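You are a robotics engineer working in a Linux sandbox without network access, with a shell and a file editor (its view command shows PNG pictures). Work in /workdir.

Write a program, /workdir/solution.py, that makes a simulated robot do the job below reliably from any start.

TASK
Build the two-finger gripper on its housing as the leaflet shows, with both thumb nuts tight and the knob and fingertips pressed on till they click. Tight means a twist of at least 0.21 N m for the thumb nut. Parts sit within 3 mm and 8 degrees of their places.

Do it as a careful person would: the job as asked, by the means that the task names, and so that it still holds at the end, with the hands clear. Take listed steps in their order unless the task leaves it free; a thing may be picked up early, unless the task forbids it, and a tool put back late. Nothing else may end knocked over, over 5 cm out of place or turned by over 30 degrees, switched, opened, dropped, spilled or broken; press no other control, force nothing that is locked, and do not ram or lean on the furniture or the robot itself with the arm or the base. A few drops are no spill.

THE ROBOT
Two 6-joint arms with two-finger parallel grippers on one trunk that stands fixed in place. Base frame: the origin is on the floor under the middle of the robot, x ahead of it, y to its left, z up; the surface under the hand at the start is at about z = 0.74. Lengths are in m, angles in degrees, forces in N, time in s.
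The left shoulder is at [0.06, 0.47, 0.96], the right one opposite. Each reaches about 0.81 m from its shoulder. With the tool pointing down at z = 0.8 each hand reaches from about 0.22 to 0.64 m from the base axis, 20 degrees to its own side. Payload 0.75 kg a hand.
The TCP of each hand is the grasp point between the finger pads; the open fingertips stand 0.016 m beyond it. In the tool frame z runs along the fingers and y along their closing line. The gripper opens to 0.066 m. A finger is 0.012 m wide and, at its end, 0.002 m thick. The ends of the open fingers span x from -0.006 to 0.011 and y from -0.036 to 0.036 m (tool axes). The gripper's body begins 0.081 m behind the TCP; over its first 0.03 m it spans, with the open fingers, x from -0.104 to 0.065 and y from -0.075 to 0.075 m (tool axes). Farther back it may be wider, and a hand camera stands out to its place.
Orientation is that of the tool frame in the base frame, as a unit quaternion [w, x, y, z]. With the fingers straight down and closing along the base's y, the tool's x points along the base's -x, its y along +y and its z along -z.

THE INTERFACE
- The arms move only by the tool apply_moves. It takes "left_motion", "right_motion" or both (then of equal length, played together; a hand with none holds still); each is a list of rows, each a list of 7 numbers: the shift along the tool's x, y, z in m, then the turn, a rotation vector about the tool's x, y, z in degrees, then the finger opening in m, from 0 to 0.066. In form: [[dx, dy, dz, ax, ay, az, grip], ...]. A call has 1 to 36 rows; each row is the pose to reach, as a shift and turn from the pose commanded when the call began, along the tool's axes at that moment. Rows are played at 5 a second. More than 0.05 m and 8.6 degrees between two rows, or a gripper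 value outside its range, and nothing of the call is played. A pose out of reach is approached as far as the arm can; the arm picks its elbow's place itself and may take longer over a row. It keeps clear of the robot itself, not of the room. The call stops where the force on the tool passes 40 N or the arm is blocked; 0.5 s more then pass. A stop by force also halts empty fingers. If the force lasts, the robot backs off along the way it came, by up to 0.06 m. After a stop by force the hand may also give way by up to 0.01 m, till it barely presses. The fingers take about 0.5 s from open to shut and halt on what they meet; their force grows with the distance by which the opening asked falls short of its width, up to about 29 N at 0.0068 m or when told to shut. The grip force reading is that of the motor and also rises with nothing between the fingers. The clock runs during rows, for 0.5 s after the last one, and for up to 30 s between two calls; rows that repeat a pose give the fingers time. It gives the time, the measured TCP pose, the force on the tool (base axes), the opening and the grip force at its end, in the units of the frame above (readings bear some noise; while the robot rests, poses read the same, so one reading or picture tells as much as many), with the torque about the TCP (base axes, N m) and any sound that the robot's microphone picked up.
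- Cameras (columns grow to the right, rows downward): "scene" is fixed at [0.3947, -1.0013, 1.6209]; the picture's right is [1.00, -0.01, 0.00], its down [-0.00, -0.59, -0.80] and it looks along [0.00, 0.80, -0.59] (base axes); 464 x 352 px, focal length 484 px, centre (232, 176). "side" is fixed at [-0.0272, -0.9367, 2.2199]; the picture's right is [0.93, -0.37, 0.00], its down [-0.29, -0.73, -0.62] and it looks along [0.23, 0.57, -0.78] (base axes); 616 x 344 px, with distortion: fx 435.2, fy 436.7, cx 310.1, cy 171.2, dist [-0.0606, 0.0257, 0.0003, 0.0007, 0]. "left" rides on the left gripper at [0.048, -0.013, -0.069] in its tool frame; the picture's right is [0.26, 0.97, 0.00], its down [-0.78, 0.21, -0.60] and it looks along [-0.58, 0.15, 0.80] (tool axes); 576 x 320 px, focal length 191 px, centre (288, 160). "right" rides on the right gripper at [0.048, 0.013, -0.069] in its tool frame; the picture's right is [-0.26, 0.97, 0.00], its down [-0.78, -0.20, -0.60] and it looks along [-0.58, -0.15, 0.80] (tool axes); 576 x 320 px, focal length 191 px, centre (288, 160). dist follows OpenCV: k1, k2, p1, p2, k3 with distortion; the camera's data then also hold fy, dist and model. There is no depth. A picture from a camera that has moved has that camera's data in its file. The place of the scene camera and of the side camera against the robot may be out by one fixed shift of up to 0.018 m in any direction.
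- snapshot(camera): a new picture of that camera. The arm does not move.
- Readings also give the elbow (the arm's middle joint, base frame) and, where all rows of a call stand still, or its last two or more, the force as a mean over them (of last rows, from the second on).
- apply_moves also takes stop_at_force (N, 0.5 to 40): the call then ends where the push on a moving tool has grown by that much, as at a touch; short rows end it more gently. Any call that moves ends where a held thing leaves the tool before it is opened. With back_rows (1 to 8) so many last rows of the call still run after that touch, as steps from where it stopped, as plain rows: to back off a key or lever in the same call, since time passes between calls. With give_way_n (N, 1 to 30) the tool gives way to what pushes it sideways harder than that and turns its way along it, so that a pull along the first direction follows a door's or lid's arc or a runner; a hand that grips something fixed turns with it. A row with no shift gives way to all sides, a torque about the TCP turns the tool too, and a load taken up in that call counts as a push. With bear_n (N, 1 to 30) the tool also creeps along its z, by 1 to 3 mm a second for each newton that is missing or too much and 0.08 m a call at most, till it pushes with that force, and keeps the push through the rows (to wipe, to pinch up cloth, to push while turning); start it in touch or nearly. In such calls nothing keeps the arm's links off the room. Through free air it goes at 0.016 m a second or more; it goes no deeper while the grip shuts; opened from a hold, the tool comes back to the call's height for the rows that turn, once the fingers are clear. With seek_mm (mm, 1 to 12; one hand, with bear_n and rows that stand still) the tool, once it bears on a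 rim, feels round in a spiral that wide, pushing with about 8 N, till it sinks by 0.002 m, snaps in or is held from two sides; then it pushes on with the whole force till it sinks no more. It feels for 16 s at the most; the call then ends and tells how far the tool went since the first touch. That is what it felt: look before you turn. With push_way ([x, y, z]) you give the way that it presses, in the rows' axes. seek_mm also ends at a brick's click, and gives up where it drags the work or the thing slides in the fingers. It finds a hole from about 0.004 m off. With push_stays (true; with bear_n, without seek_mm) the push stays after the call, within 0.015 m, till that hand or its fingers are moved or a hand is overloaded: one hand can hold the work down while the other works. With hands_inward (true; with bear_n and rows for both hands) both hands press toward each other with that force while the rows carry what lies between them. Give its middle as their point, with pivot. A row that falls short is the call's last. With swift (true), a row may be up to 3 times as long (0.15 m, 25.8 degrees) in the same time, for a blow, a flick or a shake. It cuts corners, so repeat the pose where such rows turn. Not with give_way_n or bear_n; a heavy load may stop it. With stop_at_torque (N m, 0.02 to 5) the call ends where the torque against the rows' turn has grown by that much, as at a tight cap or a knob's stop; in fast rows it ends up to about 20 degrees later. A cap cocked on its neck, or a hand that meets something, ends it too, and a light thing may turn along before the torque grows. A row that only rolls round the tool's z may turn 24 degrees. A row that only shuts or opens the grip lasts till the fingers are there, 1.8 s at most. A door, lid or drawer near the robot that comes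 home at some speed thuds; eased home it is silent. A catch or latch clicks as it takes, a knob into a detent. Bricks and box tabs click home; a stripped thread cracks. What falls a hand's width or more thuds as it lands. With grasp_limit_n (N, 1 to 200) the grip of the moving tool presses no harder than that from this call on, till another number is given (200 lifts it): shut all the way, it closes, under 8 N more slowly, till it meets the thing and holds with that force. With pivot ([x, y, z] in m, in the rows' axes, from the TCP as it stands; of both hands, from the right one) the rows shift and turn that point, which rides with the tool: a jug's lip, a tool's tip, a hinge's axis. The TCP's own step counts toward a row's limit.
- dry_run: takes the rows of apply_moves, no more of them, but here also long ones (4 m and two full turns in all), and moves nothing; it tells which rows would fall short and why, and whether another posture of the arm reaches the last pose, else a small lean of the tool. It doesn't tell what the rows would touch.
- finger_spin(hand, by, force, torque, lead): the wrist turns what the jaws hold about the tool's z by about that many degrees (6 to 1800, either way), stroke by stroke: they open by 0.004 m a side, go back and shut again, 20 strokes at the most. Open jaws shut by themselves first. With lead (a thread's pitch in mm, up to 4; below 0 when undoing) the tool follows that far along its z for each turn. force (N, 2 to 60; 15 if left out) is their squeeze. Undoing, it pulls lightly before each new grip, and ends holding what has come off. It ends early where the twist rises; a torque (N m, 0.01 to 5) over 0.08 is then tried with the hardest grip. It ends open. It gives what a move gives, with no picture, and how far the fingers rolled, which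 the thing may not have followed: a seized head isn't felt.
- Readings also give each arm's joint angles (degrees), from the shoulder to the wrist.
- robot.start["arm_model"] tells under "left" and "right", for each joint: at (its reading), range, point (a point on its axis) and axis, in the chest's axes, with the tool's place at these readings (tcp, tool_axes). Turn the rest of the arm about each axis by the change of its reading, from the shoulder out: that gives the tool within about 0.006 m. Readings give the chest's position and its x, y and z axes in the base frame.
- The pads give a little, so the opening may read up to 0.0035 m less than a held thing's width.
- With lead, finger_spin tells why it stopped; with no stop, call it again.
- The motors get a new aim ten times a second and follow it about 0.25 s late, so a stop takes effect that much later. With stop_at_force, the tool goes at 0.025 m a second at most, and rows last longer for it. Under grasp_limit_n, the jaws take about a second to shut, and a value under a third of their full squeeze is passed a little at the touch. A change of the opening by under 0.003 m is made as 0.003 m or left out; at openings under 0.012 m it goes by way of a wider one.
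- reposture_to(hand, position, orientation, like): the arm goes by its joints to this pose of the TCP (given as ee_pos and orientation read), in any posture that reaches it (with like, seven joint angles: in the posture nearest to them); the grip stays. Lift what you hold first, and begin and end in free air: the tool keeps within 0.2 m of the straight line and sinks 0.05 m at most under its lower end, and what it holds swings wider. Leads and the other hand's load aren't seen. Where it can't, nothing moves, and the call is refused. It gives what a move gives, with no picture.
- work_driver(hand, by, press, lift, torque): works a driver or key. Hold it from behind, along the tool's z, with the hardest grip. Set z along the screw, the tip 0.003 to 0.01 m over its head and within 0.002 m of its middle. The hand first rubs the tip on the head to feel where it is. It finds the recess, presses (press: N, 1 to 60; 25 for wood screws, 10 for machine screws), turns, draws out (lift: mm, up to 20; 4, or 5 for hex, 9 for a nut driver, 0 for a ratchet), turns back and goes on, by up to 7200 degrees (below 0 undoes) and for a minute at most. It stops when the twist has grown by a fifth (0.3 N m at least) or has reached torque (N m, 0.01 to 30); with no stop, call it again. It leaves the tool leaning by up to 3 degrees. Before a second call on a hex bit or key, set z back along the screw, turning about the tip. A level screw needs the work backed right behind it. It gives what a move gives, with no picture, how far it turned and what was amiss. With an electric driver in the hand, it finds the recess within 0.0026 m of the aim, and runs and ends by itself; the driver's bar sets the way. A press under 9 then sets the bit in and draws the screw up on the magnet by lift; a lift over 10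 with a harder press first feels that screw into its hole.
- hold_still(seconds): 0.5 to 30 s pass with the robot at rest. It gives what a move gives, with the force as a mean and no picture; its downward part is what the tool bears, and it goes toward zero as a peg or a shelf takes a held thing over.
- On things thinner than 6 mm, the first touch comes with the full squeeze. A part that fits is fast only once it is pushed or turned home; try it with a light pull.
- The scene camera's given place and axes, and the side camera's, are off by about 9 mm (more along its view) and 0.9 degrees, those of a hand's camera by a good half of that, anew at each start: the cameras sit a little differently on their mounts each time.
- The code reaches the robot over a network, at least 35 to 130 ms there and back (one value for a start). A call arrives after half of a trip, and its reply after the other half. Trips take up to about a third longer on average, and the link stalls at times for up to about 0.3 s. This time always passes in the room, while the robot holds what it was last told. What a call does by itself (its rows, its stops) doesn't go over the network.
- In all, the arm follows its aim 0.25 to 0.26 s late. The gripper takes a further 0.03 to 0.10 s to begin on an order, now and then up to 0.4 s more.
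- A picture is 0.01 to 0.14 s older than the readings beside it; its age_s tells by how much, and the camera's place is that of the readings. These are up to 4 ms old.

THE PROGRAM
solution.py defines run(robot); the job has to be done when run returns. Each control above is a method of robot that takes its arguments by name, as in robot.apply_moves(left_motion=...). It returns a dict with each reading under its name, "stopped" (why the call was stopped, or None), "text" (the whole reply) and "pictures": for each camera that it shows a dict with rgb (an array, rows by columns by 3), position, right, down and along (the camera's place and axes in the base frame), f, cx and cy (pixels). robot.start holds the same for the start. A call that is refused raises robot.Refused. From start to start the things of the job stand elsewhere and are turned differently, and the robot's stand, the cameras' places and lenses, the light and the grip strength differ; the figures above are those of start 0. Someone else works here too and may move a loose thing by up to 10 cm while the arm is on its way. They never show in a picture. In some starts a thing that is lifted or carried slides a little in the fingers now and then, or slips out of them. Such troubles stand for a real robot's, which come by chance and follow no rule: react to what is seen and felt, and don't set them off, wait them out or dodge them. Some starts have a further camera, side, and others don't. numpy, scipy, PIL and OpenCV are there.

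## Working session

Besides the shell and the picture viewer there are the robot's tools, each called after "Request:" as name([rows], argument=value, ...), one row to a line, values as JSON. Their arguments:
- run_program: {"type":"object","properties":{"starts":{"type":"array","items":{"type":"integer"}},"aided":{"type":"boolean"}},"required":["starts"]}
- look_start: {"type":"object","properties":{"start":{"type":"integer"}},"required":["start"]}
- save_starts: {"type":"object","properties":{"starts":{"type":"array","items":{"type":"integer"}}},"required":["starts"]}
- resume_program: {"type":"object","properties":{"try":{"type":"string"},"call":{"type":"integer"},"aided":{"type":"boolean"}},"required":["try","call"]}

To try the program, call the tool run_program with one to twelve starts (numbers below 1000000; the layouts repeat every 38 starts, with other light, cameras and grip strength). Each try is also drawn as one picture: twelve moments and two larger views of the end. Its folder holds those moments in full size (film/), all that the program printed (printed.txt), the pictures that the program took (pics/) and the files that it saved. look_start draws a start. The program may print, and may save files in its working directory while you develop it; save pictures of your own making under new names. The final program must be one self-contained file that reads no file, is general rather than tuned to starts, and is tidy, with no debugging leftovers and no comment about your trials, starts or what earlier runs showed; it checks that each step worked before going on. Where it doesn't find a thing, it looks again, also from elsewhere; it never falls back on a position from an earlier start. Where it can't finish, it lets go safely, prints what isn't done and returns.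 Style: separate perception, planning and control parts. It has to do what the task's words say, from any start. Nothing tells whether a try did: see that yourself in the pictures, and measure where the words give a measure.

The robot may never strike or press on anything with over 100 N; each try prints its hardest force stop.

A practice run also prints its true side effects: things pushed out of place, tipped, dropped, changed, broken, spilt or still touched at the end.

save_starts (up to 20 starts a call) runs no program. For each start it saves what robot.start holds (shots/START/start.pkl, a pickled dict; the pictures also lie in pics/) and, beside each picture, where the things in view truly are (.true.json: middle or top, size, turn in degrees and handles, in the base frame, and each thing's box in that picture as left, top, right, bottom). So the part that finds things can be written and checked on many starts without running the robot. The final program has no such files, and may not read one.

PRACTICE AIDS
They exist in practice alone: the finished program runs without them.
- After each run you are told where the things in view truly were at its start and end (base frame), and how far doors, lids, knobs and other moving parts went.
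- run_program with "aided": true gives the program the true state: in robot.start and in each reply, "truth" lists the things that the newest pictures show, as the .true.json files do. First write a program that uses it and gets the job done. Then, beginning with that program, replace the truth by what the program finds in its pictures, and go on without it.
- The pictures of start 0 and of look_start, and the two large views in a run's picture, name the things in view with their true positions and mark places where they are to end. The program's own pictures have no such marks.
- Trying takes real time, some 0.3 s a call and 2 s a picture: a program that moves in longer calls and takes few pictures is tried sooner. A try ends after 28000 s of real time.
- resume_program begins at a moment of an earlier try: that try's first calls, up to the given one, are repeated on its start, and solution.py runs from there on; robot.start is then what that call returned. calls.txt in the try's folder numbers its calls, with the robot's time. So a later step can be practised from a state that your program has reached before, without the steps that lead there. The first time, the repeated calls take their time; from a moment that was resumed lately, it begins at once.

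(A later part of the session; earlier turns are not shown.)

```bash
cd /workdir; cat src/g_planning2.py src/g_planning3.py
```

```text
# ======================================================================================
# Planning: how to hold a part
# ======================================================================================

LEANS = (0, 8, -8, 15, -15, 22, -22, 29, -29, 36, -36, 43, -43)
CANTS = (0, 5, -5, 10, -10, 15, -15)
SKEWS = (0, 10, -10, 20, -20)
YAWS = range(0, 360, 15)
HOVER = 30 * MM


class Hold:
    """A tool pose in a part's frame, the fingers closing across one of its grips.

    With cant they don't close level, and with skew not square to the faces. Such holds reach farther but are less exact.
    """

    def __init__(self, grip, heading, lean, depth, cant=0, skew=0):
        self.lean, self.cant, self.skew, self.width = lean, cant, skew, grip.width * MM
        R = axis_turn(2, heading + skew) @ axis_turn(0, cant) @ leaning(0, lean)
        along, side, askew = np.radians(np.abs([lean, cant, skew]))
        drop = (JAW_TIP * MM - PAD[2]) * np.cos(along) + 4.8 * MM * np.sin(along) + self.width / 2 * np.sin(side)
        self.local = frame(np.array([grip.x, grip.y, grip.top - depth]) * MM + drop * UP - R @ PAD, R)
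        self.squared = frame(self.local[:3, 3], leaning(heading, lean))
        self.span = self.width / np.cos(askew) + (14 * np.tan(askew) + 0.7 * depth * np.tan(side)) * MM
        self.exact = not (cant or skew or grip.in_hole)
        self.cost = (grip.cost + (lean / 12) ** 2 + max(-lean, 0) / 10 + (cant / 6) ** 2 + (skew / 8) ** 2
                     + 0.4 * (grip.depths[0] - depth) + (not self.exact))
        self.possible = (self.span < 0.0605 and (not cant or depth - grip.width * np.sin(side) > 3.3)
                         and not (grip.in_hole and (skew or abs(lean) > 25)))

    def opening(self, gap):
        return min(self.span + 2 * gap, FULL_OPENING)


@functools.cache
def holds_of(kind, exact):
    """The exact holds of a kind of part, or all of them, the best first."""
    cants, skews = ((0,), (0,)) if exact or kind.period < 90 else (CANTS, SKEWS)
    holds = [Hold(grip, heading, lean, depth, cant, skew) for grip in kind.grips for depth in grip.depths
             for heading in (grip.headings if kind.period > 180 else grip.headings[:1])
             for lean in LEANS for cant in cants for skew in skews]
    return sorted([hold for hold in holds if hold.possible and (hold.exact or not exact)], key=lambda hold: hold.cost)


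def alike(kind, T):
    """The poses that can't be told from T."""
    step = kind.period or 15
    return np.array([T @ about_z(a) for a in np.arange(0, 359, step)])


def posture_cost(side, tools, rise):
    """How awkward tool poses are, with room to rise above them; infinite where they can't be reached."""
    cost = np.zeros(len(tools))
    for T in (tools, raised(tools, rise)):
        q = backward(side, T)
        limit = np.minimum(q - JOINT_LOW, JOINT_HIGH - q)[:, [0, 1, 3, 4, 5]].min(1)
        spare = REACH - wrist_distance(side, T)
        now = (6 * np.clip(1 - spare / 0.05, 0, 1) ** 3 + 3 * np.clip(1 - limit / 20, 0, 1) ** 2 + 4 * np.maximum(3.5 - limit, 0)
               + (q[:, 3] / 60) ** 2 + (q[:, 5] / 150) ** 2)
        cost = np.maximum(cost, np.where((spare > 0) & (limit > 0.5) & (q[:, 2] < JOINT_HIGH[2] - 5), now, np.inf))
    return cost


def best_stance(side, hold, poses, obstacles, gap, rise, bound=np.inf):
    """Of a part's alike poses, the one at which a hold is best taken or let go, and its cost."""
    tools = poses @ hold.local
    costs = posture_cost(side, tools, rise)
    points, margins = hand_points(hold.opening(gap))
    best = bound, None
    for k in np.argsort(costs):
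        if costs[k] >= best[0]:
            break
        room = obstacles.clearance([raised(tools[k], h) for h in (0, 0.012, 0.03)], points, margins, 5 * MM)
        cost = costs[k] + 0.25 * (5 - room / MM) ** 2
        if room > 0.7 * MM and cost < best[0]:
            best = cost, poses[k]
    return best if best[1] is not None else (np.inf, None)


class Transfer:
    """One arm taking a part with one hold from one pose to another."""

    def __init__(self, cost, side, hold, start, goal):
        self.cost, self.side, self.hold, self.start, self.goal = cost, side, hold, start, goal


def plan_transfer(kind, starts, goals, rise, obstacles, failed=()):
    """The best single transfer from any of the starts to any of the goals, or None. It shuns the likes of those that failed."""
    best, bound = None, np.inf
    for hold in holds_of(kind, True):
        for side in SHOULDERS:
            cost = hold.cost + 2 * sum((old.side, old.hold.lean) == (side, hold.lean) for old in failed)
            if posture_cost(side, goals @ hold.local, rise).min() + cost >= bound:
                continue
            take, start = best_stance(side, hold, starts, obstacles, 6 * MM, HOVER, bound - cost)
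            if start is not None:
                put, goal = best_stance(side, hold, goals, obstacles, 2.5 * MM, rise, bound - cost - take)
                if goal is not None:
                    bound = cost + take + put
                    best = Transfer(bound, side, hold, start, goal)
    return best


def free_spots(kind, obstacles, table):
    """Poses for standing a part on the table, by place and yaw, and how crowded each is; infinite where there is no room."""
    pitch, low, high = 4 * MM, kind.shape.low / MM, kind.shape.high / MM
    grid = level_grid(0.1, 0.7, -0.56, 0.56, pitch)[..., :2]
    room = np.minimum(obstacles.level_distance(grid), 4 * (grid[..., 0] - (table[0] if table else 0.25) - 0.012))
    poses = np.tile([about_z(yaw) for yaw in YAWS], (17 * 43, 1, 1, 1))
    poses[..., :3, 3] = level_grid(0.24, 0.56, -0.42, 0.42, 0.02).reshape(-1, 1, 3) + TABLE * UP
    foot = box_points(low[0], high[0], low[1], high[1], 0, 0, 12)[:, :2] * MM
    cells = np.round((foot @ poses[..., :2, :2].swapaxes(-1, -2) + poses[..., None, :2, 3] - grid[0, 0]) / pitch).astype(int)
    room = room[cells[..., 0], cells[..., 1]].min(-1)
    usable = (room > 12 * MM).any(1)
    return poses[usable], np.where(room > 12 * MM, 5 * np.clip(1 - room / 0.06, 0, 1) ** 2, np.inf)[usable]


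def spot_costs(side, hold, spots):
    poses, crowding = spots
    return posture_cost(side, (poses @ hold.local).reshape(-1, 4, 4), HOVER).reshape(crowding.shape) + crowding


def plan_set_down(side, hold, spots, obstacles):
    """A roomy place, and a way round, for standing a held part on the table. None if there is none."""
    poses = spots[0].reshape(-1, 4, 4)
    costs = spot_costs(side, hold, spots).ravel() + 4 * np.linalg.norm(poses[:, :2, 3] - [0.4, 0], axis=1)
    for k in np.argsort(costs)[:1500:7]:
        if np.isfinite(costs[k]) and best_stance(side, hold, raised(poses[k:k + 1], 4 * MM), obstacles, 6 * MM, HOVER)[1] is not None:
            return poses[k]
    return None


def best_holds(holds, poses, obstacles, gap, rise):
    """For each arm, the few holds that suit a part best at any of these poses, as transfers that go nowhere."""
    found, tools = [], (poses @ np.array([hold.local for hold in holds])[:, None]).reshape(-1, 4, 4)
    for side in SHOULDERS:
        least = posture_cost(side, tools, rise).reshape(len(holds), -1).min(1) + [hold.cost for hold in holds]
        options, bound = [], np.inf
        for k in np.argsort(least):
            if least[k] >= bound or len(options) == 8:
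                break
            cost, pose = best_stance(side, holds[k], poses, obstacles, gap, rise, bound - holds[k].cost)
            if pose is not None:
                options.append(Transfer(cost + holds[k].cost, side, holds[k], pose, pose))
                bound = min(bound, options[-1].cost + 4)
        found += sorted(options, key=lambda o: o.cost + o.hold.cost)[:4]
    return sorted(found, key=lambda o: o.cost)


def ways_to_take(kind, pose, obstacles):
    return best_holds(holds_of(kind, False), alike(kind, pose), obstacles, 6 * MM, HOVER)


def plan_removal(kind, pose, spots, obstacles):
    """A transfer of a part to a roomy place, or None."""
    for take in ways_to_take(kind, pose, obstacles):
        take.goal = plan_set_down(take.side, take.hold, spots, obstacles)
        if take.goal is not None:
            return take
    return None


def plan_staging(kind, pose, spots, goals, rise, obstacles):
    """Two transfers by way of a spot on the table, or None."""
    takes, puts = ways_to_take(kind, pose, obstacles), best_holds(holds_of(kind, True), goals, obstacles, 2.5 * MM, rise)
    turns = round(kind.period / 15) if kind.period > 90 else 1
    tables = {leg: spot_costs(leg.side, leg.hold, spots).reshape(len(spots[0]), -1, turns).min(1) + leg.cost + leg.hold.cost
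              for leg in takes + puts}
    options = []
    for take in takes:
        for put in puts:
            total = tables[take] + tables[put]
            options += [(total[k].min(), take, put, spots[0][k, total[k].argmin()]) for k in np.argsort(total.min(1))[:40:3]]
    for _, take, put, spot in sorted([o for o in options if np.isfinite(o[0])], key=lambda o: o[0])[:150]:
        down, up = (best_stance(leg.side, leg.hold, alike(kind, spot), obstacles, 6 * MM, HOVER) for leg in (take, put))
        if down[1] is not None and up[1] is not None:
            return (Transfer(take.cost + down[0], take.side, take.hold, take.start, down[1]),
                    Transfer(put.cost + up[0], put.side, put.hold, up[1], put.goal))
    return None


def hinders(body, kind, legs):
    """Whether a body stands in the way of these transfers."""
    obstacles = Obstacles([body])
    return any(obstacles.clearance([raised(pose @ leg.hold.local, h) for h in (0, 0.012, 0.03)],
                                   *hand_points(leg.hold.opening(6 * MM))) < 2 * MM
               for leg in legs for pose in (leg.start, leg.goal)
               ) or obstacles.level_distance(carry(legs[0].goal, kind.shape.points)[:, :2]).min() < 13 * MM


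def plan_press(top, obstacles):
    """The arm, its tool pose and the point of its shut fingers for pressing straight down on a point. None if there is none."""
    options = []
    for lean in LEANS:
        point = np.array([3.7 + 4.8 * np.sign(lean), 0, JAW_TIP]) * MM
        tools = np.array([frame(top - R @ point, R) for R in (leaning(heading, lean) for heading in range(0, 360, 15))])
        for side in SHOULDERS:
            options += [(cost + (lean / 10) ** 2, side, T, point) for cost, T in zip(posture_cost(side, tools, HOVER), tools)]
    for cost, side, T, point in sorted(options, key=lambda o: o[0]):
        if np.isfinite(cost) and obstacles.clearance(T, *hand_points(0)) > 3 * MM:
            return side, T, point
    return None


# ======================================================================================
# Planning: where to look from, and how to turn a nut
# ======================================================================================

# The left hand's x, y, heading and lean for a sweep of the table; the right hand's are mirrored.
SWEEP = ((0.26, 0.44, -90, -20), (0.26, 0.35, -90, -20), (0.32, 0.36, -60, -20), (0.42, 0.36, 0, -20), (0.5, 0.36, 0, -20),
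         (0.5, 0.28, -30, -20), (0.54, 0.28, -60, -10), (0.54, 0.2, -60, 0), (0.5, 0.12, 0, 10), (0.42, 0.1, -40, -5),
         (0.34, 0.06, 10, -20), (0.3, 0.01, 0, -20), (0.3, 0.14, -30, -20))


def sweep_poses(side, height, swing):
    way = 1 if side == "left" else -1
    poses = [frame([x, way * y, height], leaning(way * (heading + swing), lean)) for x, y, heading, lean in SWEEP]
    return [T for T in poses if reachable(side, T)]


def viewpoints(point, distance, count, obstacles, outlines):
    """Of the arms with these outlines, the one that looks at a point best, and tool poses that face it from different sides."""
    looks = [(heading, lean) for heading in range(-180, 180, 30) for lean in (-15, 0, 15, 30, 42)]
    poses = np.array([frame(point - distance * R[:, 2], R) for R in (leaning(*look) for look in looks)])
    headings, leans = np.array(looks, float).T
    best = np.inf, None, []
    for side, outline in outlines.items():
        costs, chosen, total = posture_cost(side, poses, 0.01) + (leans / 20) ** 2, [], 0.0
        while len(chosen) < count and np.isfinite(costs.min()):
            k = costs.argmin()
            if obstacles.clearance(poses[k], *outline) > 12 * MM:
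                chosen, total = chosen + [k], total + costs[k]
                costs += 12 * np.exp(-(wrap(headings - headings[k]) / 40) ** 2)
            costs[k] = np.inf
        total += 30 * (count - len(chosen))
        if total < best[0]:
            best = total, side, sorted(poses[chosen], key=lambda T: backward(side, T)[5])
    return best[1:]


class Strokes:
    """The headings through which one hand, leaning by so much, can carry a nut round clockwise."""

    GAP = 7 * MM

    def __init__(self, side, lean, headings):
        self.side, self.lean, self.headings = side, lean, headings
        self.hold = Hold(NUT.grips[0], 0, lean, 11)

    def tool(self, nut, heading, firm=False):
        """An upright hand has the nut on its roll axis, unless the grip is to be firm."""
        return nut @ about_z(heading) @ self.hold.local @ frame([0 if self.lean else PAD[0] - (3 if firm else 0.5) * MM, 0, 0])

    def heading(self, nut, tool):
        return yaw_of((inverse(nut) @ tool)[:3, :3] @ leaning(0, self.lean).T)


def plan_strokes(nut, obstacles):
    """The strokes that screw a nut down soonest, or None."""
    best = -np.inf, None
    for lean in (0, 8, 15, 22, 29, 36, 43):
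        for side in SHOULDERS:
            strokes = Strokes(side, lean, np.arange(360, -361, -8.0))
            tools = np.array([strokes.tool(nut, heading) for heading in strokes.headings])
            q, outline = backward(side, tools), hand_points(strokes.hold.opening(Strokes.GAP))
            free = (reachable(side, tools, 11 * MM) & reachable(side, raised(tools, 25 * MM))
                    & (np.abs(q[:, 3]) < 70) & (np.abs(q[:, 5]) < 160))
            for k in np.flatnonzero(free):
                free[k] = obstacles.clearance([tools[k], raised(tools[k], -6 * MM)], *outline, 5 * MM) > 1.5 * MM
            ends = np.flatnonzero(np.diff(np.r_[0, free, 0]))
            for first, last in zip(ends[::2], ends[1::2]):
                spare = max(last - first - (12 if lean else 37), 0)
                run = slice(first + spare // 2, last - (spare + 1) // 2)
                tight = np.clip(1 - (REACH - wrist_distance(side, tools[run]).max()) / 0.04, 0, 1)
                score = 8 * (last - first - spare) - 0.6 * lean - 15 * tight + 30 * (lean == 0)
                if last - first > 3 and score > best[0]:
                    best = score, Strokes(side, lean, strokes.headings[run])
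    return best[1]
```

```bash
cd /workdir; cat src/h_control.py src/i_cell.py
```

```text
# ======================================================================================
# Control: one arm
# ======================================================================================

class Slack:
    """How far an arm's joints rest from their aims: a sag, a friction band round it and a tremor (degrees)."""

    TREMOR, TREMOR_TRAVEL = spread(0.55, 0.14), 4 * MM
    DOUBT = np.array([0.03, 0.15, 0.12, 0.05, 0.08, 0.05])

    def __init__(self, side):
        self.side = side
        self.x = np.zeros(18)
        self.P = np.diag(np.r_[self.DOUBT, 0.6 * self.DOUBT, np.full(6, 0.2)] ** 2)

    def band(self, q):
        out = np.hypot(*(forward(self.side, q)[:2, 3] - SHOULDERS[self.side][:2]))
        return (np.array([0, 0.1 + 2.7 * out, 0.22, 0, 0.18, 0]) + self.x[:6],
                np.maximum(np.array([0.16, 0.5 + 1.35 * out, 0.42, 0.15, 0.18, 0.17]) + self.x[6:12], 0.05))

    def tremor(self, q):
        J = jacobian(self.side, q, forward(self.side, q)[:3, 3])
        M = np.degrees(np.linalg.solve(J.T @ J + 1e-5 * np.eye(6), J.T * self.TREMOR))
        return M @ M.T

    def lasting(self, aims):
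        """The share of the present tremor that outlasts a move through these aims."""
        travel = np.linalg.norm(np.diff(forward(self.side, aims)[:, :3, 3], axis=0), axis=1).sum()
        return max(1 - travel / self.TREMOR_TRAVEL, 0.0)

    def loosen(self, share):
        self.P[range(6), range(6)] += (share * self.DOUBT) ** 2

    def move(self, aims):
        keep = self.lasting(aims)
        F = np.r_[np.ones(12), np.full(6, keep)]
        self.x, self.P = F * self.x, self.P * np.outer(F, F)
        self.P[12:, 12:] += (1 - keep ** 2) * self.tremor(aims[-1])
        self.loosen(np.sqrt(min(0.01 + np.abs(aims[-1] - aims[0])[:3].sum() / 80, 0.5)))

    def learn(self, q, aim, ways):
        """Takes in where the joints came to rest; ways tells how each turned last, 0 for not at all."""
        sag, half = self.band(q)
        off = q - aim - sag - self.x[12:]
        ways = np.where(ways != 0, ways, -np.sign(off) * (np.abs(off) > half))
        used = np.flatnonzero(ways)
        A = np.hstack([np.eye(6), -np.diag(ways), np.eye(6)])[used]
        gain = self.P @ A.T @ np.linalg.inv(A @ self.P @ A.T + 0.05 ** 2 * np.eye(len(used)))
        self.x = self.x + gain @ (off + ways * half)[used]
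        self.P = self.P - gain @ A @ self.P


class Arm:
    """Moves one arm by its joints, allowing for their slack and for the calibration that the scene keeps."""

    def __init__(self, robot, side):
        self.robot, self.side, self.slack = robot, side, Slack(side)
        self.signs = np.array([1, 1, 1, 1, 1, 1]) if side == "right" else np.array([-1, 1, 1, -1, 1, -1])
        self.offsets, self.flex, self.clicks = np.zeros(6), np.zeros(6), 0
        self.read(robot.start)
        self.mount = inverse(self.read_pose) @ picture_pose(robot.start["pictures"][side])
        self.aim, self.anchored, self.grip = self.q.copy(), False, min(self.opening, FULL_OPENING)

    def read(self, reply):
        def value(name):
            return np.array(reply[f"{self.side}_{name}"], float)

        w, x, y, z = value("orientation")
        self.read_pose = frame(value("ee_pos"), Rotation.from_quat([x, y, z, w]).as_matrix())
        q, tcp = value("joint angles")[[0, 1, 3, 4, 5, 6]] * self.signs, self.read_pose[:3, 3]
        J = jacobian(self.side, q, tcp)[:3] * np.radians(1)
        self.q = q + J.T @ np.linalg.solve(J @ J.T + np.eye(3) * (1.5 * MM) ** 2, tcp - forward(self.side, q)[:3, 3])
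        self.force, self.moment = value("contact_force"), value("moment")
        self.opening, self.reply = float(value("opening")), reply
        self.clicks += any("heard" in line and ("snap" in line or "click" in line) for line in reply.get("text", "").splitlines())

    def corrected(self, q, read_pose):
        return forward(self.side, q + self.offsets) @ inverse(forward(self.side, q)) @ read_pose

    def pose(self):
        return self.corrected(self.q, self.read_pose)

    def joints_for(self, T):
        return backward(self.side, T) - self.offsets

    def error(self, goal, point):
        """The twist that takes the tool to goal, about a point given in the tool's frame."""
        pose = self.pose()
        return twist_between(pose, goal, carry(pose, point))

    def look(self):
        return View(self.robot.snapshot(camera=self.side)["pictures"][self.side], self)

    def anchor(self):
        """Makes the commanded pose a known one, so that rows can be reckoned from it. For free air only."""
        T = forward(self.side, self.q - self.slack.band(self.q)[0])
        x, y, z, w = Rotation.from_matrix(T[:3, :3]).as_quat().tolist()
        try:
            self.read(self.robot.reposture_to(hand=self.side, position=T[:3, 3].tolist(), orientation=[w, x, y, z]))
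        except self.robot.Refused:
            return
        self.aim, self.anchored = backward(self.side, T), True

    def play(self, aims, grip=None, **options):
        """Sends joint aims as rows. False where the robot stopped or fell short."""
        self.grip = self.grip if grip is None else float(np.clip(grip, 0, FULL_OPENING))
        for first in range(0, len(aims), 36):
            part = np.array(aims[first:first + 36])
            steps = inverse(forward(self.side, self.aim)) @ forward(self.side, part)
            rows = [[*T[:3, 3].tolist(), *np.degrees(turn_of(T)).tolist(), self.grip] for T in steps]
            reply = self.robot.apply_moves(**{self.side + "_motion": rows}, **options)
            self.read(reply)
            self.slack.move(np.vstack([self.aim, part]))
            self.aim = part[-1]
            if reply["stopped"] or "commanded pose is now" in reply["text"] or "out of reach" in reply["text"]:
                self._lose_aim()
                return False
        return True

    def _lose_aim(self):
        self.aim, self.anchored = self.q.copy(), False
        self.slack.loosen(1.5)

    def _rows_to(self, start, end, swift):
        a, b = forward(self.side, np.array([start, end]))
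        size = max(np.linalg.norm(b[:3, 3] - a[:3, 3]) / 0.047, np.degrees(np.linalg.norm(turn_of(inverse(a) @ b))) / 8.2)
        count = int(size / (3 if swift else 1)) + 1
        return [start + (end - start) * (k + 1) / count for k in range(count)]

    def follow(self, path, grip=None, rest=0, free=True, **options):
        """Goes through joint postures, each aim leading by the slack of the way that its joint turns."""
        tremor = np.sqrt(np.diag(self.slack.tremor(path[-1])))
        aims, aim, last, run = [], self.aim, self.q.copy(), np.zeros(6)
        for q in path:
            sag, half = self.slack.band(q)
            step = q - last
            lead = np.clip(step / (0.6 * tremor), -1, 1)
            lead[1] = np.sign(step[1]) if abs(step[1]) > 0.04 else np.clip((aim - q + sag)[1] / half[1], -1, 1)
            aim = q - sag + lead * half
            aim = aim - self.slack.x[12:] * self.slack.lasting(np.array([self.aim, aim]))
            aim[2] = max(aim[2], JOINT_LOW[2] + 4)
            aims += self._rows_to(aims[-1] if aims else self.aim, aim, options.get("swift"))
            run = np.where(run * step > 0, run + step, np.where(np.abs(lead) == 1, step, 0))
            last = np.where(np.abs(lead) == 1, q, last)
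        before = self.q
        done = self.play(aims + [aim] * rest, grip, **options)
        if done and free:
            gone = self.q - before if len(path) == 1 else run / 10
            self.slack.learn(self.q, self.aim, np.where((np.abs(lead) == 1) & (gone * lead > 0.07), lead, 0))
        return done

    def line(self, goal, step):
        """Postures along the straight line to a pose."""
        start = self.pose()
        twist = twist_between(start, goal, start[:3, 3])
        count = int(max(np.linalg.norm(twist[:3]) / step, np.degrees(np.linalg.norm(twist[3:])) / (step * 400))) + 1
        drift = self.q - self.joints_for(start)
        return [self.joints_for(twisted(start, twist * (k + 1) / count, start[:3, 3])) + drift for k in range(count)]

    def glide(self, goal, step=8 * MM, **options):
        return self.follow(self.line(goal, step), **options)

    def step(self, goal, **options):
        return self.follow(self.line(goal, 1.0), **options)

    def trim(self, goal, point, allowed):
        """The posture that puts a point of the tool within allowed of goal, sparing the joints with most slack."""
        J = jacobian(self.side, self.q + self.offsets, carry(self.pose(), point)) * np.radians(1) / allowed[:, None]
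        error = self.error(goal, point) / allowed
        for still in ([1, 2], [1], []):
            used = [k for k in range(6) if k not in still]
            change = np.zeros(6)
            change[used] = np.linalg.solve(J[:, used].T @ J[:, used] + 0.5 * np.eye(len(used)), J[:, used].T @ error)
            if np.abs(J @ change - error).max() < 0.7:
                break
        return self.q + change

    def settle(self, goal, allowed, point=PAD, tries=6):
        """Trims the tool in free air until it is within allowed of goal."""
        for _ in range(tries):
            if (np.abs(self.error(goal, point)) < allowed).all():
                return True
            self.follow([self.trim(goal, point, allowed)])
        return bool((np.abs(self.error(goal, point)) < allowed).all())

    def set_grip(self, opening):
        done = self.play([self.aim] * 2, opening, grasp_limit_n=200)
        self.slack.loosen(1)
        return done

    def seek(self, force, width):
        """Pushes straight down with that force and feels for the opening within width (mm)."""
        way = -self.pose()[2, :3]
        self.play([self.aim] * 2, bear_n=force, seek_mm=width, push_way=way.tolist())
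        self._lose_aim()

    def roll(self, degrees, pace, **options):
        """Turns the last joint alone, by up to pace degrees a row."""
        count = int(np.ceil(abs(degrees) / pace - 1e-6))
        return self.play([self.aim + np.eye(6)[5] * degrees * (k + 1) / count for k in range(count)], **options)


# ======================================================================================
# Control: both arms among the things
# ======================================================================================

class Setback(Exception):
    """A step did not go as planned."""


class Cell:
    """The robot's arms and what is known of the things before it."""

    def __init__(self, robot):
        self.arms = {side: Arm(robot, side) for side in SHOULDERS}
        self.scene = scene = Scene(list(self.arms.values()))
        self.parked, self.doubted, self.surveyed = set(), set(), False
        self.housing = scene.add(HOUSING)
        for kind in INVENTORY:
            thing = scene.add(kind)
            for peg in PEGS if kind is HOLDER else ():
                scene.put(scene.add(WASHER), thing, peg, spread([0.5, 0.5, 0.2], [0.3, 0.3, 0.01]))

    def held(self, arm):
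        return next((t for t in self.scene.things if t.parent is arm and not t.lost), None)

    def obstacles(self, but=(), more=()):
        bodies = self.scene.fixtures + self.scene.standing(but) + list(more)
        if not self.surveyed:
            bodies.append((UNSEEN, frame(TABLE * UP)))
        elif self.housing.lost:
            top = self.scene.with_load(self.housing).high[2] / MM
            bodies.append((Shape(block("slate", 380, 300, 0, top), spacing=200), self.housing.pose()))
        return Obstacles(bodies)

    def outline(self, arm):
        points, margins = hand_points(max(arm.grip, arm.opening))
        part = self.held(arm)
        if part:
            load = carry(part.local, part.shape.points[::7])
            points, margins = np.vstack([points, load]), np.r_[margins, np.zeros(len(load))]
        return points, margins

    def check_hold(self, arm):
        part = self.held(arm)
        if part and arm.opening < min(np.ptp(part.shape.corners, axis=0).min(), min(g.width for g in part.kind.grips) * MM) / 2 + 0.5 * MM:
            self.scene.put(part, None, part.pose(), spread(1, 1))
            part.lost = True
            raise Setback(f"the {part.kind.name} slipped out of the fingers")

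    def rise(self, arm, height):
        """Lifts the hand straight up, or as near to that as it can reach."""
        arm.glide(drawn_in(arm.side, raised(arm.pose(), height), 0, 0), free=False)
        if not arm.anchored:
            arm.anchor()
        self.check_hold(arm)

    def travel(self, arm, goal, opening=None):
        if not arm.anchored:
            arm.anchor()
        if opening is not None:
            arm.grip = opening
        route = plan_route(arm.side, arm.pose(), goal, self.obstacles(), *self.outline(arm))
        if route is None:
            raise Setback("the hand has no free way")
        self.parked.discard(arm)
        arrived = arm.follow([q - arm.offsets for q in route], swift=True, rest=2)
        note('travel stopped', sound(arm.reply), arm.force, arm.opening) if not arrived else 0 #D
        self.check_hold(arm)
        if not arrived:
            raise Setback("the hand was stopped on its way")

    def park(self, arm):
        if arm not in self.parked:
            self.travel(arm, frame([0.30, SHOULDERS[arm.side][1], 1.03], leaning(0, 10)))
            self.parked.add(arm)

    def use(self, side):
        """The arm of that side, once the other is out of its way."""
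        for arm in self.arms.values():
            if arm.side != side:
                self.park(arm)
        return self.arms[side]

    def see(self, arm, thing=None):
        """Takes a picture in, with an eye to the held part and to one more thing. Returns how well each thing fitted it."""
        self.check_hold(arm)
        scene, view, part = self.scene, arm.look(), self.held(arm)
        T0 = view.T.copy() #D
        scene.follow(arm, view.q)
        if part:
            scene.track(view, part)
        if thing:
            scene.catch(view, thing)
        fits = scene.observe(view)
        for seen, fit in fits.items():
            if isinstance(seen, Thing) and seen.parent is None and fit.seen > 15:
                (self.doubted.add if fit.quality < seen.least - 0.2 else self.doubted.discard)(seen)
        record(self, view, fits, T0) #D
        return fits

    def confirm(self, arm, thing):
        """Looks at a thing and makes sure that it, and what stands near it, is where it was."""
        fits = self.see(arm, thing if thing.parent is None else thing.parent)
        fit = fits.get(thing, Fit())
        if fit.seen > 5 and fit.quality < thing.least:
            self.doubted.add(thing)
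            raise Setback(f"the {thing.kind.name} is not where it was")
        if not self.held(arm) and any(np.linalg.norm(t.middle() - thing.middle()) < 0.12 for t in self.doubted):
            raise Setback(f"something beside the {thing.kind.name} is not where it was")
        return fits

    def sweep(self, height=0.9, swing=0):
        """Pictures of the whole table."""
        views = []
        for side in sorted(self.arms, key=lambda s: self.arms[s] in self.parked):
            arm = self.use(side)
            for pose in sweep_poses(side, height, swing) if not self.held(arm) else ():
                if self.obstacles().clearance(pose, *hand_points(FULL_OPENING)) > 12 * MM:
                    self.travel(arm, pose, FULL_OPENING)
                    views.append(arm.look())
                    record(self, views[-1]) #D
        return views

    def views_of(self, point, distance, count):
        """Pictures of a point from several sides, by a hand that holds nothing."""
        outlines = {side: hand_points(FULL_OPENING) for side, arm in self.arms.items() if not self.held(arm)}
        side, poses = viewpoints(point, distance, count, self.obstacles(), outlines)
        views = []
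        for pose in poses:
            self.travel(self.use(side), pose, FULL_OPENING)
            views.append(self.arms[side].look())
            record(self, views[-1]) #D
        return views

    def survey(self):
        """Finds the housing and everything else for the first time."""
        survey = Survey(self.scene)
        for height, swing in ((0.9, 0), (0.93, 25), (0.89, -25)):
            survey.add(self.sweep(height, swing))
            if self.housing.lost:
                survey.lay_out(self.housing)
            self.surveyed = not self.housing.lost
            if self.surveyed and self.identify(survey, WHOLE_TABLE):
                break
        if not self.surveyed:
            raise Setback("the housing was not found")

    def identify(self, survey, region):
        """Enters the lost things that a survey shows in a region, after a closer look where it leaves doubt."""
        unsure = []
        for thing in [t for t in self.scene.things if t.lost]:
            found = survey.candidates(thing, region)
            note('  find', thing.kind.name, *['%.0f e%.2f c%.2f %s' % (f.score, f.edges, f.colour, f.middle[:2] * 1e3) for f in found[:2]]) if not found or not found[0].certain or region is not WHOLE_TABLE else 0 #D
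            if found and found[0].certain:
                survey.enter(thing, found[0])
            else:
                unsure.append(thing)
        for thing in unsure:
            seen = []
            for _ in range(4):
                found = survey.candidates(thing, region)
                fresh = [s for s in found if s.score > 0 and all(np.linalg.norm(s.middle - p) > 0.03 for p in seen)]
                note('  again', thing.kind.name, *['%.0f e%.2f c%.2f %s' % (f.score, f.edges, f.colour, f.middle[:2] * 1e3) for f in found[:2]]) #D
                if found and (found[0].certain or found[0].likely and found[0] not in fresh):
                    survey.enter(thing, found[0])
                if not thing.lost or not fresh or len(seen) == 3:
                    break
                seen.append(fresh[0].middle)
                survey.add(self.views_of(np.r_[seen[-1][:2], TABLE + 0.01], 0.12, 3))
        return not any(t.lost for t in self.scene.things)

    def find_lost(self):
        """Looks for what is lost or in doubt: round its last place, then on the whole table."""
        was = {thing: thing.middle() for thing in self.doubted}
        for thing in self.doubted:
            thing.lost = True
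        self.doubted, survey = set(), Survey(self.scene)
        for thing in self.scene.things:
            if thing.lost and thing.pose()[2, 3] > 0:
                x, y, _ = thing.middle()
                survey.add(self.views_of(np.array([x, y, TABLE]), 0.21 if thing is self.housing else 0.155, 4))
                self.identify(survey, (max(x - 0.15, 0.18), x + 0.15, y - 0.15, y + 0.15))
        if any(t.lost for t in self.scene.things):
            survey.add(self.sweep(0.93))
            self.identify(survey, WHOLE_TABLE)
        for thing, middle in was.items():
            note('REFOUND', thing.kind.name, thing.lost, (thing.middle() - middle) * 1e3) #D
            if not thing.lost and np.linalg.norm(thing.middle() - middle) < 4 * MM:
                thing.least = max(thing.least - 0.12, 0.15)
```

```bash
cd /workdir; sed -n 1,270p src/j_job.py
```

```text
# ======================================================================================
# Control: taking parts and putting them down
# ======================================================================================

def take(cell, part, plan):
    """Grips a part as planned and lifts it. Returns the arm."""
    scene, hold, arm = cell.scene, plan.hold, cell.use(plan.side)
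    part.local = part.local @ inverse(part.pose()) @ plan.start

    def goal(height):
        return raised(part.pose() @ hold.local, height)

    cell.travel(arm, goal(HOVER), hold.opening(8 * MM))
    cell.confirm(arm, part)
    arm.glide(goal(HOVER - 10 * MM))
    if not arm.glide(goal(4 * MM), grip=hold.opening(6 * MM), rest=1) or np.abs(arm.error(goal(4 * MM), PAD)[:3]).max() > 6 * MM:
        cell.doubted.add(part)
        raise Setback(f"the hand did not get down to the {part.kind.name}")
    cell.confirm(arm, part)
    arm.step(goal(0))
    arm.settle(goal(0), spread([0.8, 0.8, 1.0], 1.0))
    arm.set_grip(0)
    if arm.opening > hold.span + 1.5 * MM:
        arm.set_grip(0)
    note('  closed %.1f' % (arm.opening * 1e3), arm.reply[arm.side + '_grip_force'], mmdeg(arm.error(goal(0), PAD))) #D
    if not hold.width - 4.5 * MM < arm.opening < hold.span + 2 * MM:
        arm.set_grip(hold.opening(8 * MM))
        cell.doubted.add(part)
        raise Setback(f"the fingers did not close on the {part.kind.name}")
    scene.hand_over(part, arm)
    part.local = frame([0, -carry(part.local @ hold.local, PAD)[1], 0]) @ part.local
    scene.loosen(part, spread([0.4, 0.4, 0.3], [0.7, 1.0, 1.0 if part.kind.period else 0.01]))
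    if not hold.exact:
        twist = twist_between(part.local, inverse(hold.squared), PAD)
        part.local = twisted(part.local, 0.6 * twist * [0, 0, 0, 1, 1, 1], PAD)
        scene.loosen(part, 0.4 * np.abs(twist) * [0, 0, 0, 1, 1, 1] + spread(0.5, 0.5), frame(PAD))
    cell.rise(arm, HOVER + max(part.rim - part.pose()[2, 3], 0))
    before = part.local.copy() #D
    cell.see(arm)
    note('  in hand', mmdeg(twist_between(before, part.local, PAD))) #D
    return arm


def lower(arm, goal, point, push, lowest):
    """Goes down toward a tool pose until something bears the push, a click is heard or point is at lowest above it.

    Returns how high the point then is.
    """
    wanted = height = -arm.error(goal, point)[2]
    idle, clicks = min(arm.force[2] + 1, 2), arm.clicks
    out = [] #D
    while height > lowest and arm.clicks == clicks:
        lead = height - wanted
        if lead > (5 + push / 1.5) * MM or lead > 3 * MM and arm.force[2] > idle + push:
            break
        wanted = min(wanted, height) - 2.5 * MM
        going = arm.step(raised(goal, wanted), free=False)
        height = -arm.error(goal, point)[2]
        e = arm.error(goal, point); out.append('%.1f/%.0f(%.1f,%.1f)%.0f' % (height * 1e3, (height - wanted) * 1e3, -e[0] * 1e3, -e[1] * 1e3, arm.force[2]) + sound(arm.reply)) #D
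        if not going:
            break
    note('  lower', ' '.join(out if len(out) < 10 else out[:3] + ['..'] + out[-6:])) #D
    if height - wanted > 3 * MM:
        arm.step(raised(goal, height - 1 * MM), free=False)
    return height


def set_down(cell, arm, part, pose):
    """Stands the held part on the table at a pose."""
    def goal(height):
        return raised(pose, height) @ inverse(part.local)

    cell.travel(arm, goal(HOVER))
    cell.see(arm)
    arm.glide(goal(4 * MM))
    lower(arm, goal(0), part.local[:3, 3], 3, -8 * MM)
    cell.check_hold(arm)
    stood = part.pose()
    arm.set_grip(arm.opening + 12 * MM)
    cell.scene.put(part, None, about_z(yaw_of(stood), [*stood[:2, 3], TABLE]),
                   spread([1.5, 1.5, 0.05], [0.02, 0.02, 2 if part.kind.period else 0.01]))
    cell.rise(arm, HOVER)
    cell.confirm(arm, part)


# ======================================================================================
# Control: screwing a thumb nut down
# ======================================================================================

class NutRunner:
    """Runs a nut that stands on its stud down in strokes, and tightens it."""

    TIGHT, AIM = 0.24, 0.29

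    def __init__(self, cell, seat, nut):
        self.cell, self.seat, self.nut = cell, seat, nut
        self.strokes = plan_strokes(self.axis(), cell.obstacles([nut]))
        if self.strokes is None:
            raise Setback("no hand can turn the thumb nut")
        self.arm = cell.use(self.strokes.side)
        note('STROKES', self.arm.side, self.strokes.lean, self.strokes.headings[[0, -1]]) #D

    def axis(self):
        return self.cell.housing.pose() @ frame(self.nut.local[:3, 3])

    def gap(self):
        return self.nut.local[2, 3] - self.seat.local[2, 3]

    def tool(self, heading, firm=False):
        return self.strokes.tool(self.axis(), heading, firm)

    def look(self):
        self.cell.scene.loosen(self.nut, spread([0.02, 0.02, 0.6], 0.01))
        self.cell.confirm(self.arm, self.cell.housing)

    def come_down(self, heading, firm=False):
        self.cell.travel(self.arm, raised(self.tool(heading, firm), 25 * MM), self.strokes.hold.opening(Strokes.GAP))
        self.look()
        self.arm.glide(self.tool(heading, firm), rest=1)
        self.look()

    def grip(self, heading, firm=False):
        self.arm.settle(self.tool(heading, firm), spread([0.8, 0.8, 1.5], 1), tries=4)
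        self.arm.set_grip(0)
        if abs(self.arm.opening - self.strokes.hold.width + 1.5 * MM) > 3.5 * MM:
            self.let_go()
            raise Setback("the fingers did not close on the thumb nut")

    def let_go(self):
        return self.arm.set_grip(self.strokes.hold.opening(Strokes.GAP))

    def sweep(self, headings, sink=0.0, **options):
        """Carries the hand round the nut. False where it was stopped."""
        arm = self.arm
        if self.strokes.lean:
            return arm.follow([arm.joints_for(raised(self.tool(h), -sink)) for h in headings[1:]], free=False, **options)
        if sink:
            arm.step(raised(self.tool(headings[0]), -sink), free=False)
        return arm.roll(headings[0] - headings[-1], 22 if options.pop("swift", False) else 8, **options)

    def run_down(self):
        """Strokes until the twist rises. Returns the angle that the hand turned."""
        headings, turned = self.strokes.headings, 0.0
        self.come_down(headings[0])
        while True:
            self.grip(headings[0])
            free = self.sweep(headings, 2 * MM * (self.gap() > self.seat.release - 1 * MM), stop_at_torque=0.1)
            angle = (headings[0] - self.strokes.heading(self.axis(), self.arm.pose()) + 20) % 360 - 20
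            note('  stroke %.0f gap %.1f' % (angle, self.gap() * 1e3), mmdeg(self.arm.error(self.tool(headings[0] - angle), PAD))[:3], self.arm.force, self.arm.moment, 'g %.1f' % (self.arm.opening * 1e3), sound(self.arm.reply)) #D
            turned += angle
            self.nut.local = raised(self.nut.local, -min(THREAD_PITCH * angle / 360, max(self.gap(), 0)))
            if not self.let_go() or not free or turned > 2600:
                self.cell.rise(self.arm, 25 * MM)
                self.look()
                return turned
            self.sweep(headings[::-1], swift=True)
            self.look()

    def tighten(self):
        """Turns on in short steps. Returns the twist reached, against what the empty hand reads on the same way."""
        arm, headings = self.arm, self.strokes.headings
        headings = headings[max(len(headings) // 2 - 3, 0)] - np.arange(0, min(46, np.ptp(headings) + 1), 5)
        self.come_down(headings[0], True)

        def turn_to(heading):
            return arm.follow([arm.joints_for(self.tool(heading, True))], free=False)

        idle = []
        for heading in headings[1:]:
            turn_to(heading)
            idle.append(arm.moment[2])
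        for heading in headings[-2::-3]:
            turn_to(heading)
        arm.step(self.tool(headings[0], True))
        self.grip(headings[0], True)
        twist = 0.0
        out = [] #D
        for heading in headings[1:]:
            going = turn_to(heading)
            astray = np.linalg.norm(arm.error(self.tool(self.strokes.heading(self.axis(), arm.pose()), True), PAD)[:2])
            twist = max(twist, arm.moment[2] - np.mean(idle))
            out.append('%.0f:M%.2f e%.1f F%.0f%s' % (wrap(headings[0] - self.strokes.heading(self.axis(), arm.pose())), arm.moment[2], astray * 1e3, np.hypot(*arm.force[:2]), sound(arm.reply))) #D
            if twist > self.AIM or astray > 3.5 * MM or not going:
                break
        note('  tighten %.2f idle' % twist, np.array(idle), ' | '.join(out)) #D
        self.let_go()
        self.cell.rise(arm, 25 * MM)
        self.look()
        return twist

    def run(self):
        turned = 0.0
        for _ in range(8):
            turned += self.run_down()
            note('  run down %.0f gap %.1f' % (turned, self.gap() * 1e3)) #D
            if self.gap() < 1.8 * MM and any(self.tighten() > enough for enough in (self.AIM - 0.02, self.TIGHT)):
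                return
            if turned > 2600:
                break
        raise Setback("the thumb nut did not get tight")


# ======================================================================================
# The job
# ======================================================================================

NUDGES = np.array([(0, 0, 0), (0, 0, 0), (0.8, 0, 0), (-0.8, 0, 0), (0, 0.8, 0), (0, -0.8, 0)]) * MM
HOME = 3.5 * MM
ELBOW_ROOM = Shape(block("white", 180, 180, 0, 10), spacing=200)


class Job:
    """Builds the gripper, seat by seat in the leaflet's order."""

    def __init__(self, cell):
        self.cell, self.scene, self.housing = cell, cell.scene, cell.housing
        self.placed, self.done = {}, []
        self.plan, self.failed = None, []

    def build(self):
        if not self.cell.surveyed:
            self.cell.survey()
        for seat in SEATS[len(self.done):]:
            checkpoint(self) #D
            self.failed = []
            for tries_left in range(8, -1, -1):
                try:
                    self.complete(seat)
                    break
                except Setback as setback:
                    note('SETBACK', setback) #D
                    if not tries_left:
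                        raise setback
                    self.draw_back()
            self.done.append(seat)

    def draw_back(self):
        for arm in self.cell.arms.values():
            if arm not in self.cell.parked:
                try:
                    self.cell.rise(arm, np.clip(0.92 - arm.pose()[2, 3], 0.015, 0.05))
                except Setback:
                    pass

    def complete(self, seat):
        cell = self.cell
        if seat in self.placed and self.placed[seat].parent is not self.housing:
            del self.placed[seat]
        if cell.doubted or any(t.lost and t.kind in (seat.kind, HOUSING, HOLDER) for t in self.scene.things):
            cell.find_lost()
        if self.housing.lost:
            raise Setback("the housing was not found")
        if seat not in self.placed:
            self.fit(seat, *self.fetch(seat))
        if seat.how == "screw":
            NutRunner(cell, seat, self.placed[seat]).run()
        elif seat.how == "click" and not self.placed[seat].clicked:
            self.press(seat, self.placed[seat])

    def place_of(self, seat):
        """Where on the housing a part belongs, given where the sliding part under it has come to lie."""
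        if not seat.on:
            return seat.local
        shift = (self.placed[seat.on].local @ inverse(seat.on.local) @ seat.local)[:2, 3] - seat.local[:2, 3]
        return frame(np.r_[shift, 0]) @ seat.local

    def goals(self, seat):
        return alike(seat.kind, self.housing.pose() @ raised(self.place_of(seat), seat.release))
```

```bash
cd /workdir; sed -n 271,520p src/j_job.py
```

```text
    def spots(self, part):
        return free_spots(part.kind, self.cell.obstacles([part]), self.scene.table)

    def fetch(self, seat):
        """Gets a part for a seat into a hand. Returns the arm, the part and its goal."""
        cell, rise = self.cell, seat.entry + 16 * MM
        for arm in cell.arms.values():
            part = cell.held(arm)
            if part:
                hold = self.plan.hold = copy.copy(self.plan.hold)
                hold.local = inverse(part.local)
                cost, goal = best_stance(arm.side, hold, self.goals(seat), cell.obstacles(), 2.5 * MM, rise)
                if part.kind is seat.kind and hold.exact and self.plan not in self.failed and cost < 10:
                    return cell.use(arm.side), part, goal
                self.put_away(arm, part)
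        for _ in range(8):
            parts = [t for t in self.scene.things if t.kind is seat.kind and not t.gone() and t not in self.placed.values()]
            if not parts:
                raise Setback(f"the {seat.kind.name} was not found")
            early = self.shut_in(seat)
            part, self.plan, direct = (*early, False) if early else self.choose(seat, parts, rise)
            note('INSTALL' if direct else 'MOVE', part.kind.name, self.plan.side, 'lean', self.plan.hold.lean, 'cant', self.plan.hold.cant, self.plan.hold.skew, 'w', self.plan.hold.width, 'cost %.1f' % self.plan.cost, 't %.0f' % cell.arms[self.plan.side].reply['time']) #D
            arm = take(cell, part, self.plan)
            if direct:
                return arm, part, self.plan.goal
            set_down(cell, arm, part, self.plan.goal)
        raise Setback(f"the {seat.kind.name} could not be taken to its place")

    def put_away(self, arm, part):
        pose = plan_set_down(arm.side, self.plan.hold, self.spots(part), self.cell.obstacles())
        if pose is None:
            raise Setback(f"there is no room to put the {part.kind.name} down")
        set_down(self.cell, self.cell.use(arm.side), part, pose)

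    def loose(self):
        return [t for t in self.scene.things if t.parent is None and t.kind.grips and not t.lost]

    def choose(self, seat, parts, rise):
        """The next transfer: of a part to its seat, else to a spot that suits better, else of a thing that is in the way."""
        cell, kind, goals = self.cell, seat.kind, self.goals(seat)
        options = []
        for part in parts:
            plan = plan_transfer(kind, alike(kind, part.pose()), goals, rise, cell.obstacles([part]), self.failed)
            options += [(plan.cost, part, plan, True)] if plan else []
        for part in parts if not options or min(o[0] for o in options) > 11 else ():
            legs = plan_staging(kind, part.pose(), self.spots(part), goals, rise, cell.obstacles([part]))
            if legs:
                options.append((max(leg.cost + leg.hold.cost for leg in legs) + 4, part, legs[0], False))
        if options:
            return min(options, key=lambda o: o[0])[1:]
        for part in parts:
            fixed = cell.obstacles(self.loose() + [part])
            legs = plan_staging(kind, part.pose(), free_spots(kind, fixed, self.scene.table), goals, rise, fixed)
            for other in self.loose() if legs else ():
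                if other is not part and hinders((other.shape, other.pose()), kind, legs):
                    kept = cell.obstacles(more=[(ELBOW_ROOM, legs[0].start), (ELBOW_ROOM, legs[0].goal)])
                    plan = plan_removal(other.kind, other.pose(), free_spots(other.kind, kept, self.scene.table), cell.obstacles([other]))
                    if plan:
                        return other, plan, False
        raise Setback(f"the {kind.name} can't be reached")

    def shut_in(self, seat):
        """A part that will be hard to get at once a seat is filled, and a transfer that takes it away. None if there is none."""
        cell, filled = self.cell, (seat.kind.shape, self.housing.pose() @ seat.local)
        wanted = [later.kind for later in SEATS[SEATS.index(seat) + 1:]]
        for part in self.loose():
            if part.kind in wanted and np.linalg.norm(part.middle() - self.housing.middle()) < 0.26:
                then = min([t.cost for t in ways_to_take(part.kind, part.pose(), cell.obstacles([part], [filled]))] + [np.inf])
                plan = then > 8 and plan_removal(part.kind, part.pose(), self.spots(part), cell.obstacles([part]))
                if plan and plan.cost < then - 3:
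                    return part, plan
        return None

    def fit(self, seat, arm, part, goal):
        """Puts the held part into its seat and lets go."""
        cell, housing = self.cell, self.housing
        way_round = frame(R=(inverse(housing.pose()) @ goal)[:3, :3])
        if seat.on:
            self.scene.loosen(self.placed[seat.on], spread([1.2, 0.2, 0.1], 0.2))

        def place():
            return frame(self.place_of(seat)[:3, 3]) @ way_round

        def tool(height):
            return housing.pose() @ raised(place(), height) @ inverse(part.local)

        def gap():
            return twist_between(housing.pose() @ place(), part.pose(), part.pose()[:3, 3])

        clear = max(seat.entry + 16 * MM, self.scene.with_load(housing).high[2] + 10 * MM - seat.local[2, 3])
        cell.travel(arm, drawn_in(arm.side, tool(clear), 0, 0))
        cell.confirm(arm, housing)
        arm.glide(tool(seat.entry + 11 * MM))
        clicks = arm.clicks
        for nudge in NUDGES:
            arm.step(tool(seat.entry + 7 * MM), rest=1)
            seen = cell.confirm(arm, housing).get(part, Fit())
            if 0 < seen.quality < FAIR - 0.1 or not self.has_room(arm, tool(seat.release)):
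                self.failed.append(self.plan)
                raise Setback(f"the {part.kind.name} has shifted too far in the fingers")
            for height in (4 * MM, 2 * MM):
                arm.step(frame(nudge) @ tool(seat.entry + height))
            arm.settle(frame(nudge) @ tool(seat.entry + 2 * MM), spread([0.5, 0.5, 1.3], 0.7), part.local[:3, 3])
            note('  entry', mmdeg(arm.error(frame(nudge) @ tool(seat.entry + 2 * MM), part.local[:3, 3]))) #D
            push, lowest = {"click": (24, -2 * MM), "drop": (5, seat.release)}.get(seat.how, (5, -6 * MM))
            height = lower(arm, frame(nudge) @ tool(0), part.local[:3, 3], push, lowest)
            cell.check_hold(arm)
            if seat.how == "slide" and height > HOME + 0.5 * MM:
                arm.seek(8, 3)
                note('  SEEK', mmdeg(gap()), sound(arm.reply)[:150]) #D
            seen = cell.see(arm).get(part, Fit())
            note('  DOWN', mmdeg(gap())) #D
            if arm.clicks > clicks and seat.how == "click" or self.is_home(seat, gap()) and not 0 < seen.quality < FAIR - 0.1:
                break
            arm.glide(tool(seat.entry + 10 * MM), free=False)
            arm.anchored or arm.anchor()
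        else:
            self.failed.append(self.plan)
            raise Setback(f"the {part.kind.name} did not go in")
        part.clicked = arm.clicks > clicks
        if seat.how == "screw":
            self.start_thread(arm, part)
        height = 0 if part.clicked or seat.how not in ("click", "screw") else gap()[2]
        arm.set_grip(self.plan.hold.opening((7 if seat.how == "screw" else 2.5) * MM))
        self.scene.put(part, housing, raised(place(), height), spread([0.3, 0.3, 2], [0.5, 0.5, 1 if part.kind.period else 0.01]))
        self.placed[seat] = part
        cell.rise(arm, HOVER)
        self.inspect(seat, arm, part)

    def has_room(self, arm, tool):
        return reachable(arm.side, tool, -2 * MM) and self.cell.obstacles().clearance(tool, *hand_points(arm.opening + 2 * MM)) > -2 * MM

    @staticmethod
    def is_home(seat, gap):
        """Whether a held part that is this far from its place may be let go."""
        highest = {"click": seat.entry - 1 * MM, "drop": seat.entry - 4 * MM, "screw": seat.entry}.get(seat.how, HOME)
        lowest = seat.release - 2.5 * MM if seat.how == "screw" else -np.inf
        return (lowest < gap[2] < highest and np.linalg.norm(gap[3:5]) < np.radians(8)
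                and np.linalg.norm(gap[:2]) < (1.8 if seat.how in ("screw", "click") else 3.2) * MM)

    def start_thread(self, arm, nut):
        """Gives the held nut its first turn, as far as the hand has room."""
        obstacles, outline = self.cell.obstacles(), hand_points(self.plan.hold.opening(Strokes.GAP))
        path = []
        for angle in range(0, 121, 8):
            tool = raised(nut.pose(), -2 * MM) @ about_z(-angle) @ inverse(nut.local)
            if not reachable(arm.side, np.array([tool, raised(tool, HOVER)])).all() or obstacles.clearance(tool, *outline) < 1.5 * MM:
                break
            path.append(arm.joints_for(tool))
        if path:
            arm.follow(path, free=False)
        note('  first stroke', 8 * len(path), arm.force, arm.moment, sound(arm.reply)) #D

    def inspect(self, seat, arm, part):
        """Makes sure by sight that a part that was let go sits in its place."""
        scene, place = self.scene, part.local
        doubt = spread([0.4, 0.4, 2], [0.5, 0.5, 1 if part.kind.period else 0.01])

        def judge(view):
            before, results = scene.state(), []
            for lift in np.arange(0, seat.entry + 3 * MM, 5 * MM):
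                scene.put(part, self.housing, raised(place, lift), doubt)
                fits = scene.observe(view)
                fit = fits.get(part, Fit())
                results.append((fit.quality - 0.08 * (lift > 0) if fit.seen > 5 else -1, scene.state()))
                record(self.cell, view, fits) if not lift else 0 #D
                scene.restore(before)
                if results[0][0] > SURE:
                    break
            quality, state = max(results, key=lambda r: r[0])
            if quality > FAIR:
                scene.restore(state)
            note('  SEATED', part.kind.name, mmdeg(twist_between(seat.local, part.local, seat.local[:3, 3]))[:3], *['%.2f' % r[0] for r in results]) #D
            return quality

        quality = judge(arm.look())
        if quality < FAIR + 0.05:
            quality = max([quality] + [judge(view) for view in self.cell.views_of(part.middle(), 0.09, 2)])
        if 0 <= quality < FAIR - 0.04:
            del self.placed[seat]
            scene.put(part, None, part.pose(), doubt)
            part.lost = True
            raise Setback(f"the {part.kind.name} is not in its place")
        if part.local[2, 3] - seat.local[2, 3] > 3.3 * MM and seat.how not in ("click", "screw"):
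            del self.placed[seat]
            part.rim = self.housing.pose()[2, 3] + seat.local[2, 3] + seat.entry - 20 * MM
            raise Setback(f"the {part.kind.name} is not all the way in")

    def press(self, seat, part):
        """Presses on a part with the shut fingers until it clicks."""
        cell = self.cell

        def top():
            return carry(self.housing.pose(), np.r_[part.local[:2, 3], seat.local[2, 3] + part.shape.high[2]])

        plan = plan_press(top(), cell.obstacles([part]))
        if plan is None:
            raise Setback(f"no hand can press the {part.kind.name} on")
        side, pose, point = plan
        arm = cell.use(side)

        def tool(height):
            return frame(top() + height * UP - pose[:3, :3] @ point, pose[:3, :3])

        cell.travel(arm, tool(seat.entry + 22 * MM), 0.03)
        self.scene.loosen(part, spread([0.3, 0.3, 1], 0.3))
        cell.confirm(arm, self.housing)
        arm.set_grip(0)
        arm.glide(tool(seat.entry + 3 * MM))
        arm.settle(tool(seat.entry + 3 * MM), spread([1, 1, 1.5], 1.5), point)
        clicks = arm.clicks
        height = lower(arm, tool(0), point, 27, -4 * MM)
        cell.rise(arm, HOVER)
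        arm.set_grip(0.04)
        part.local = raised(part.local, seat.local[2, 3] - part.local[2, 3])
        self.inspect(seat, arm, part)
        part.clicked = arm.clicks > clicks or max(height, part.local[2, 3] - seat.local[2, 3]) < 1 * MM
        if not part.clicked:
            raise Setback(f"the {part.kind.name} did not click")

    def withdraw(self):
        """Stands down whatever a hand still holds, and takes both hands out of the way."""
        self.draw_back() if len(self.done) < len(SEATS) else None
        for arm in self.cell.arms.values():
            try:
                if self.cell.held(arm):
                    self.put_away(arm, self.cell.held(arm))
                self.cell.park(arm)
            except Setback as setback:
                print(f"The {arm.side} hand is not out of the way: {setback}.")


def run(robot):
    job = Job(Cell(robot))
    try:
        job.build()
    except (Setback, robot.Refused) as trouble:
        left = ", ".join(seat.kind.name for seat in SEATS[len(job.done):])
        print(f"Not finished, as {trouble}. Not fitted: {left}.")
    job.withdraw()
```

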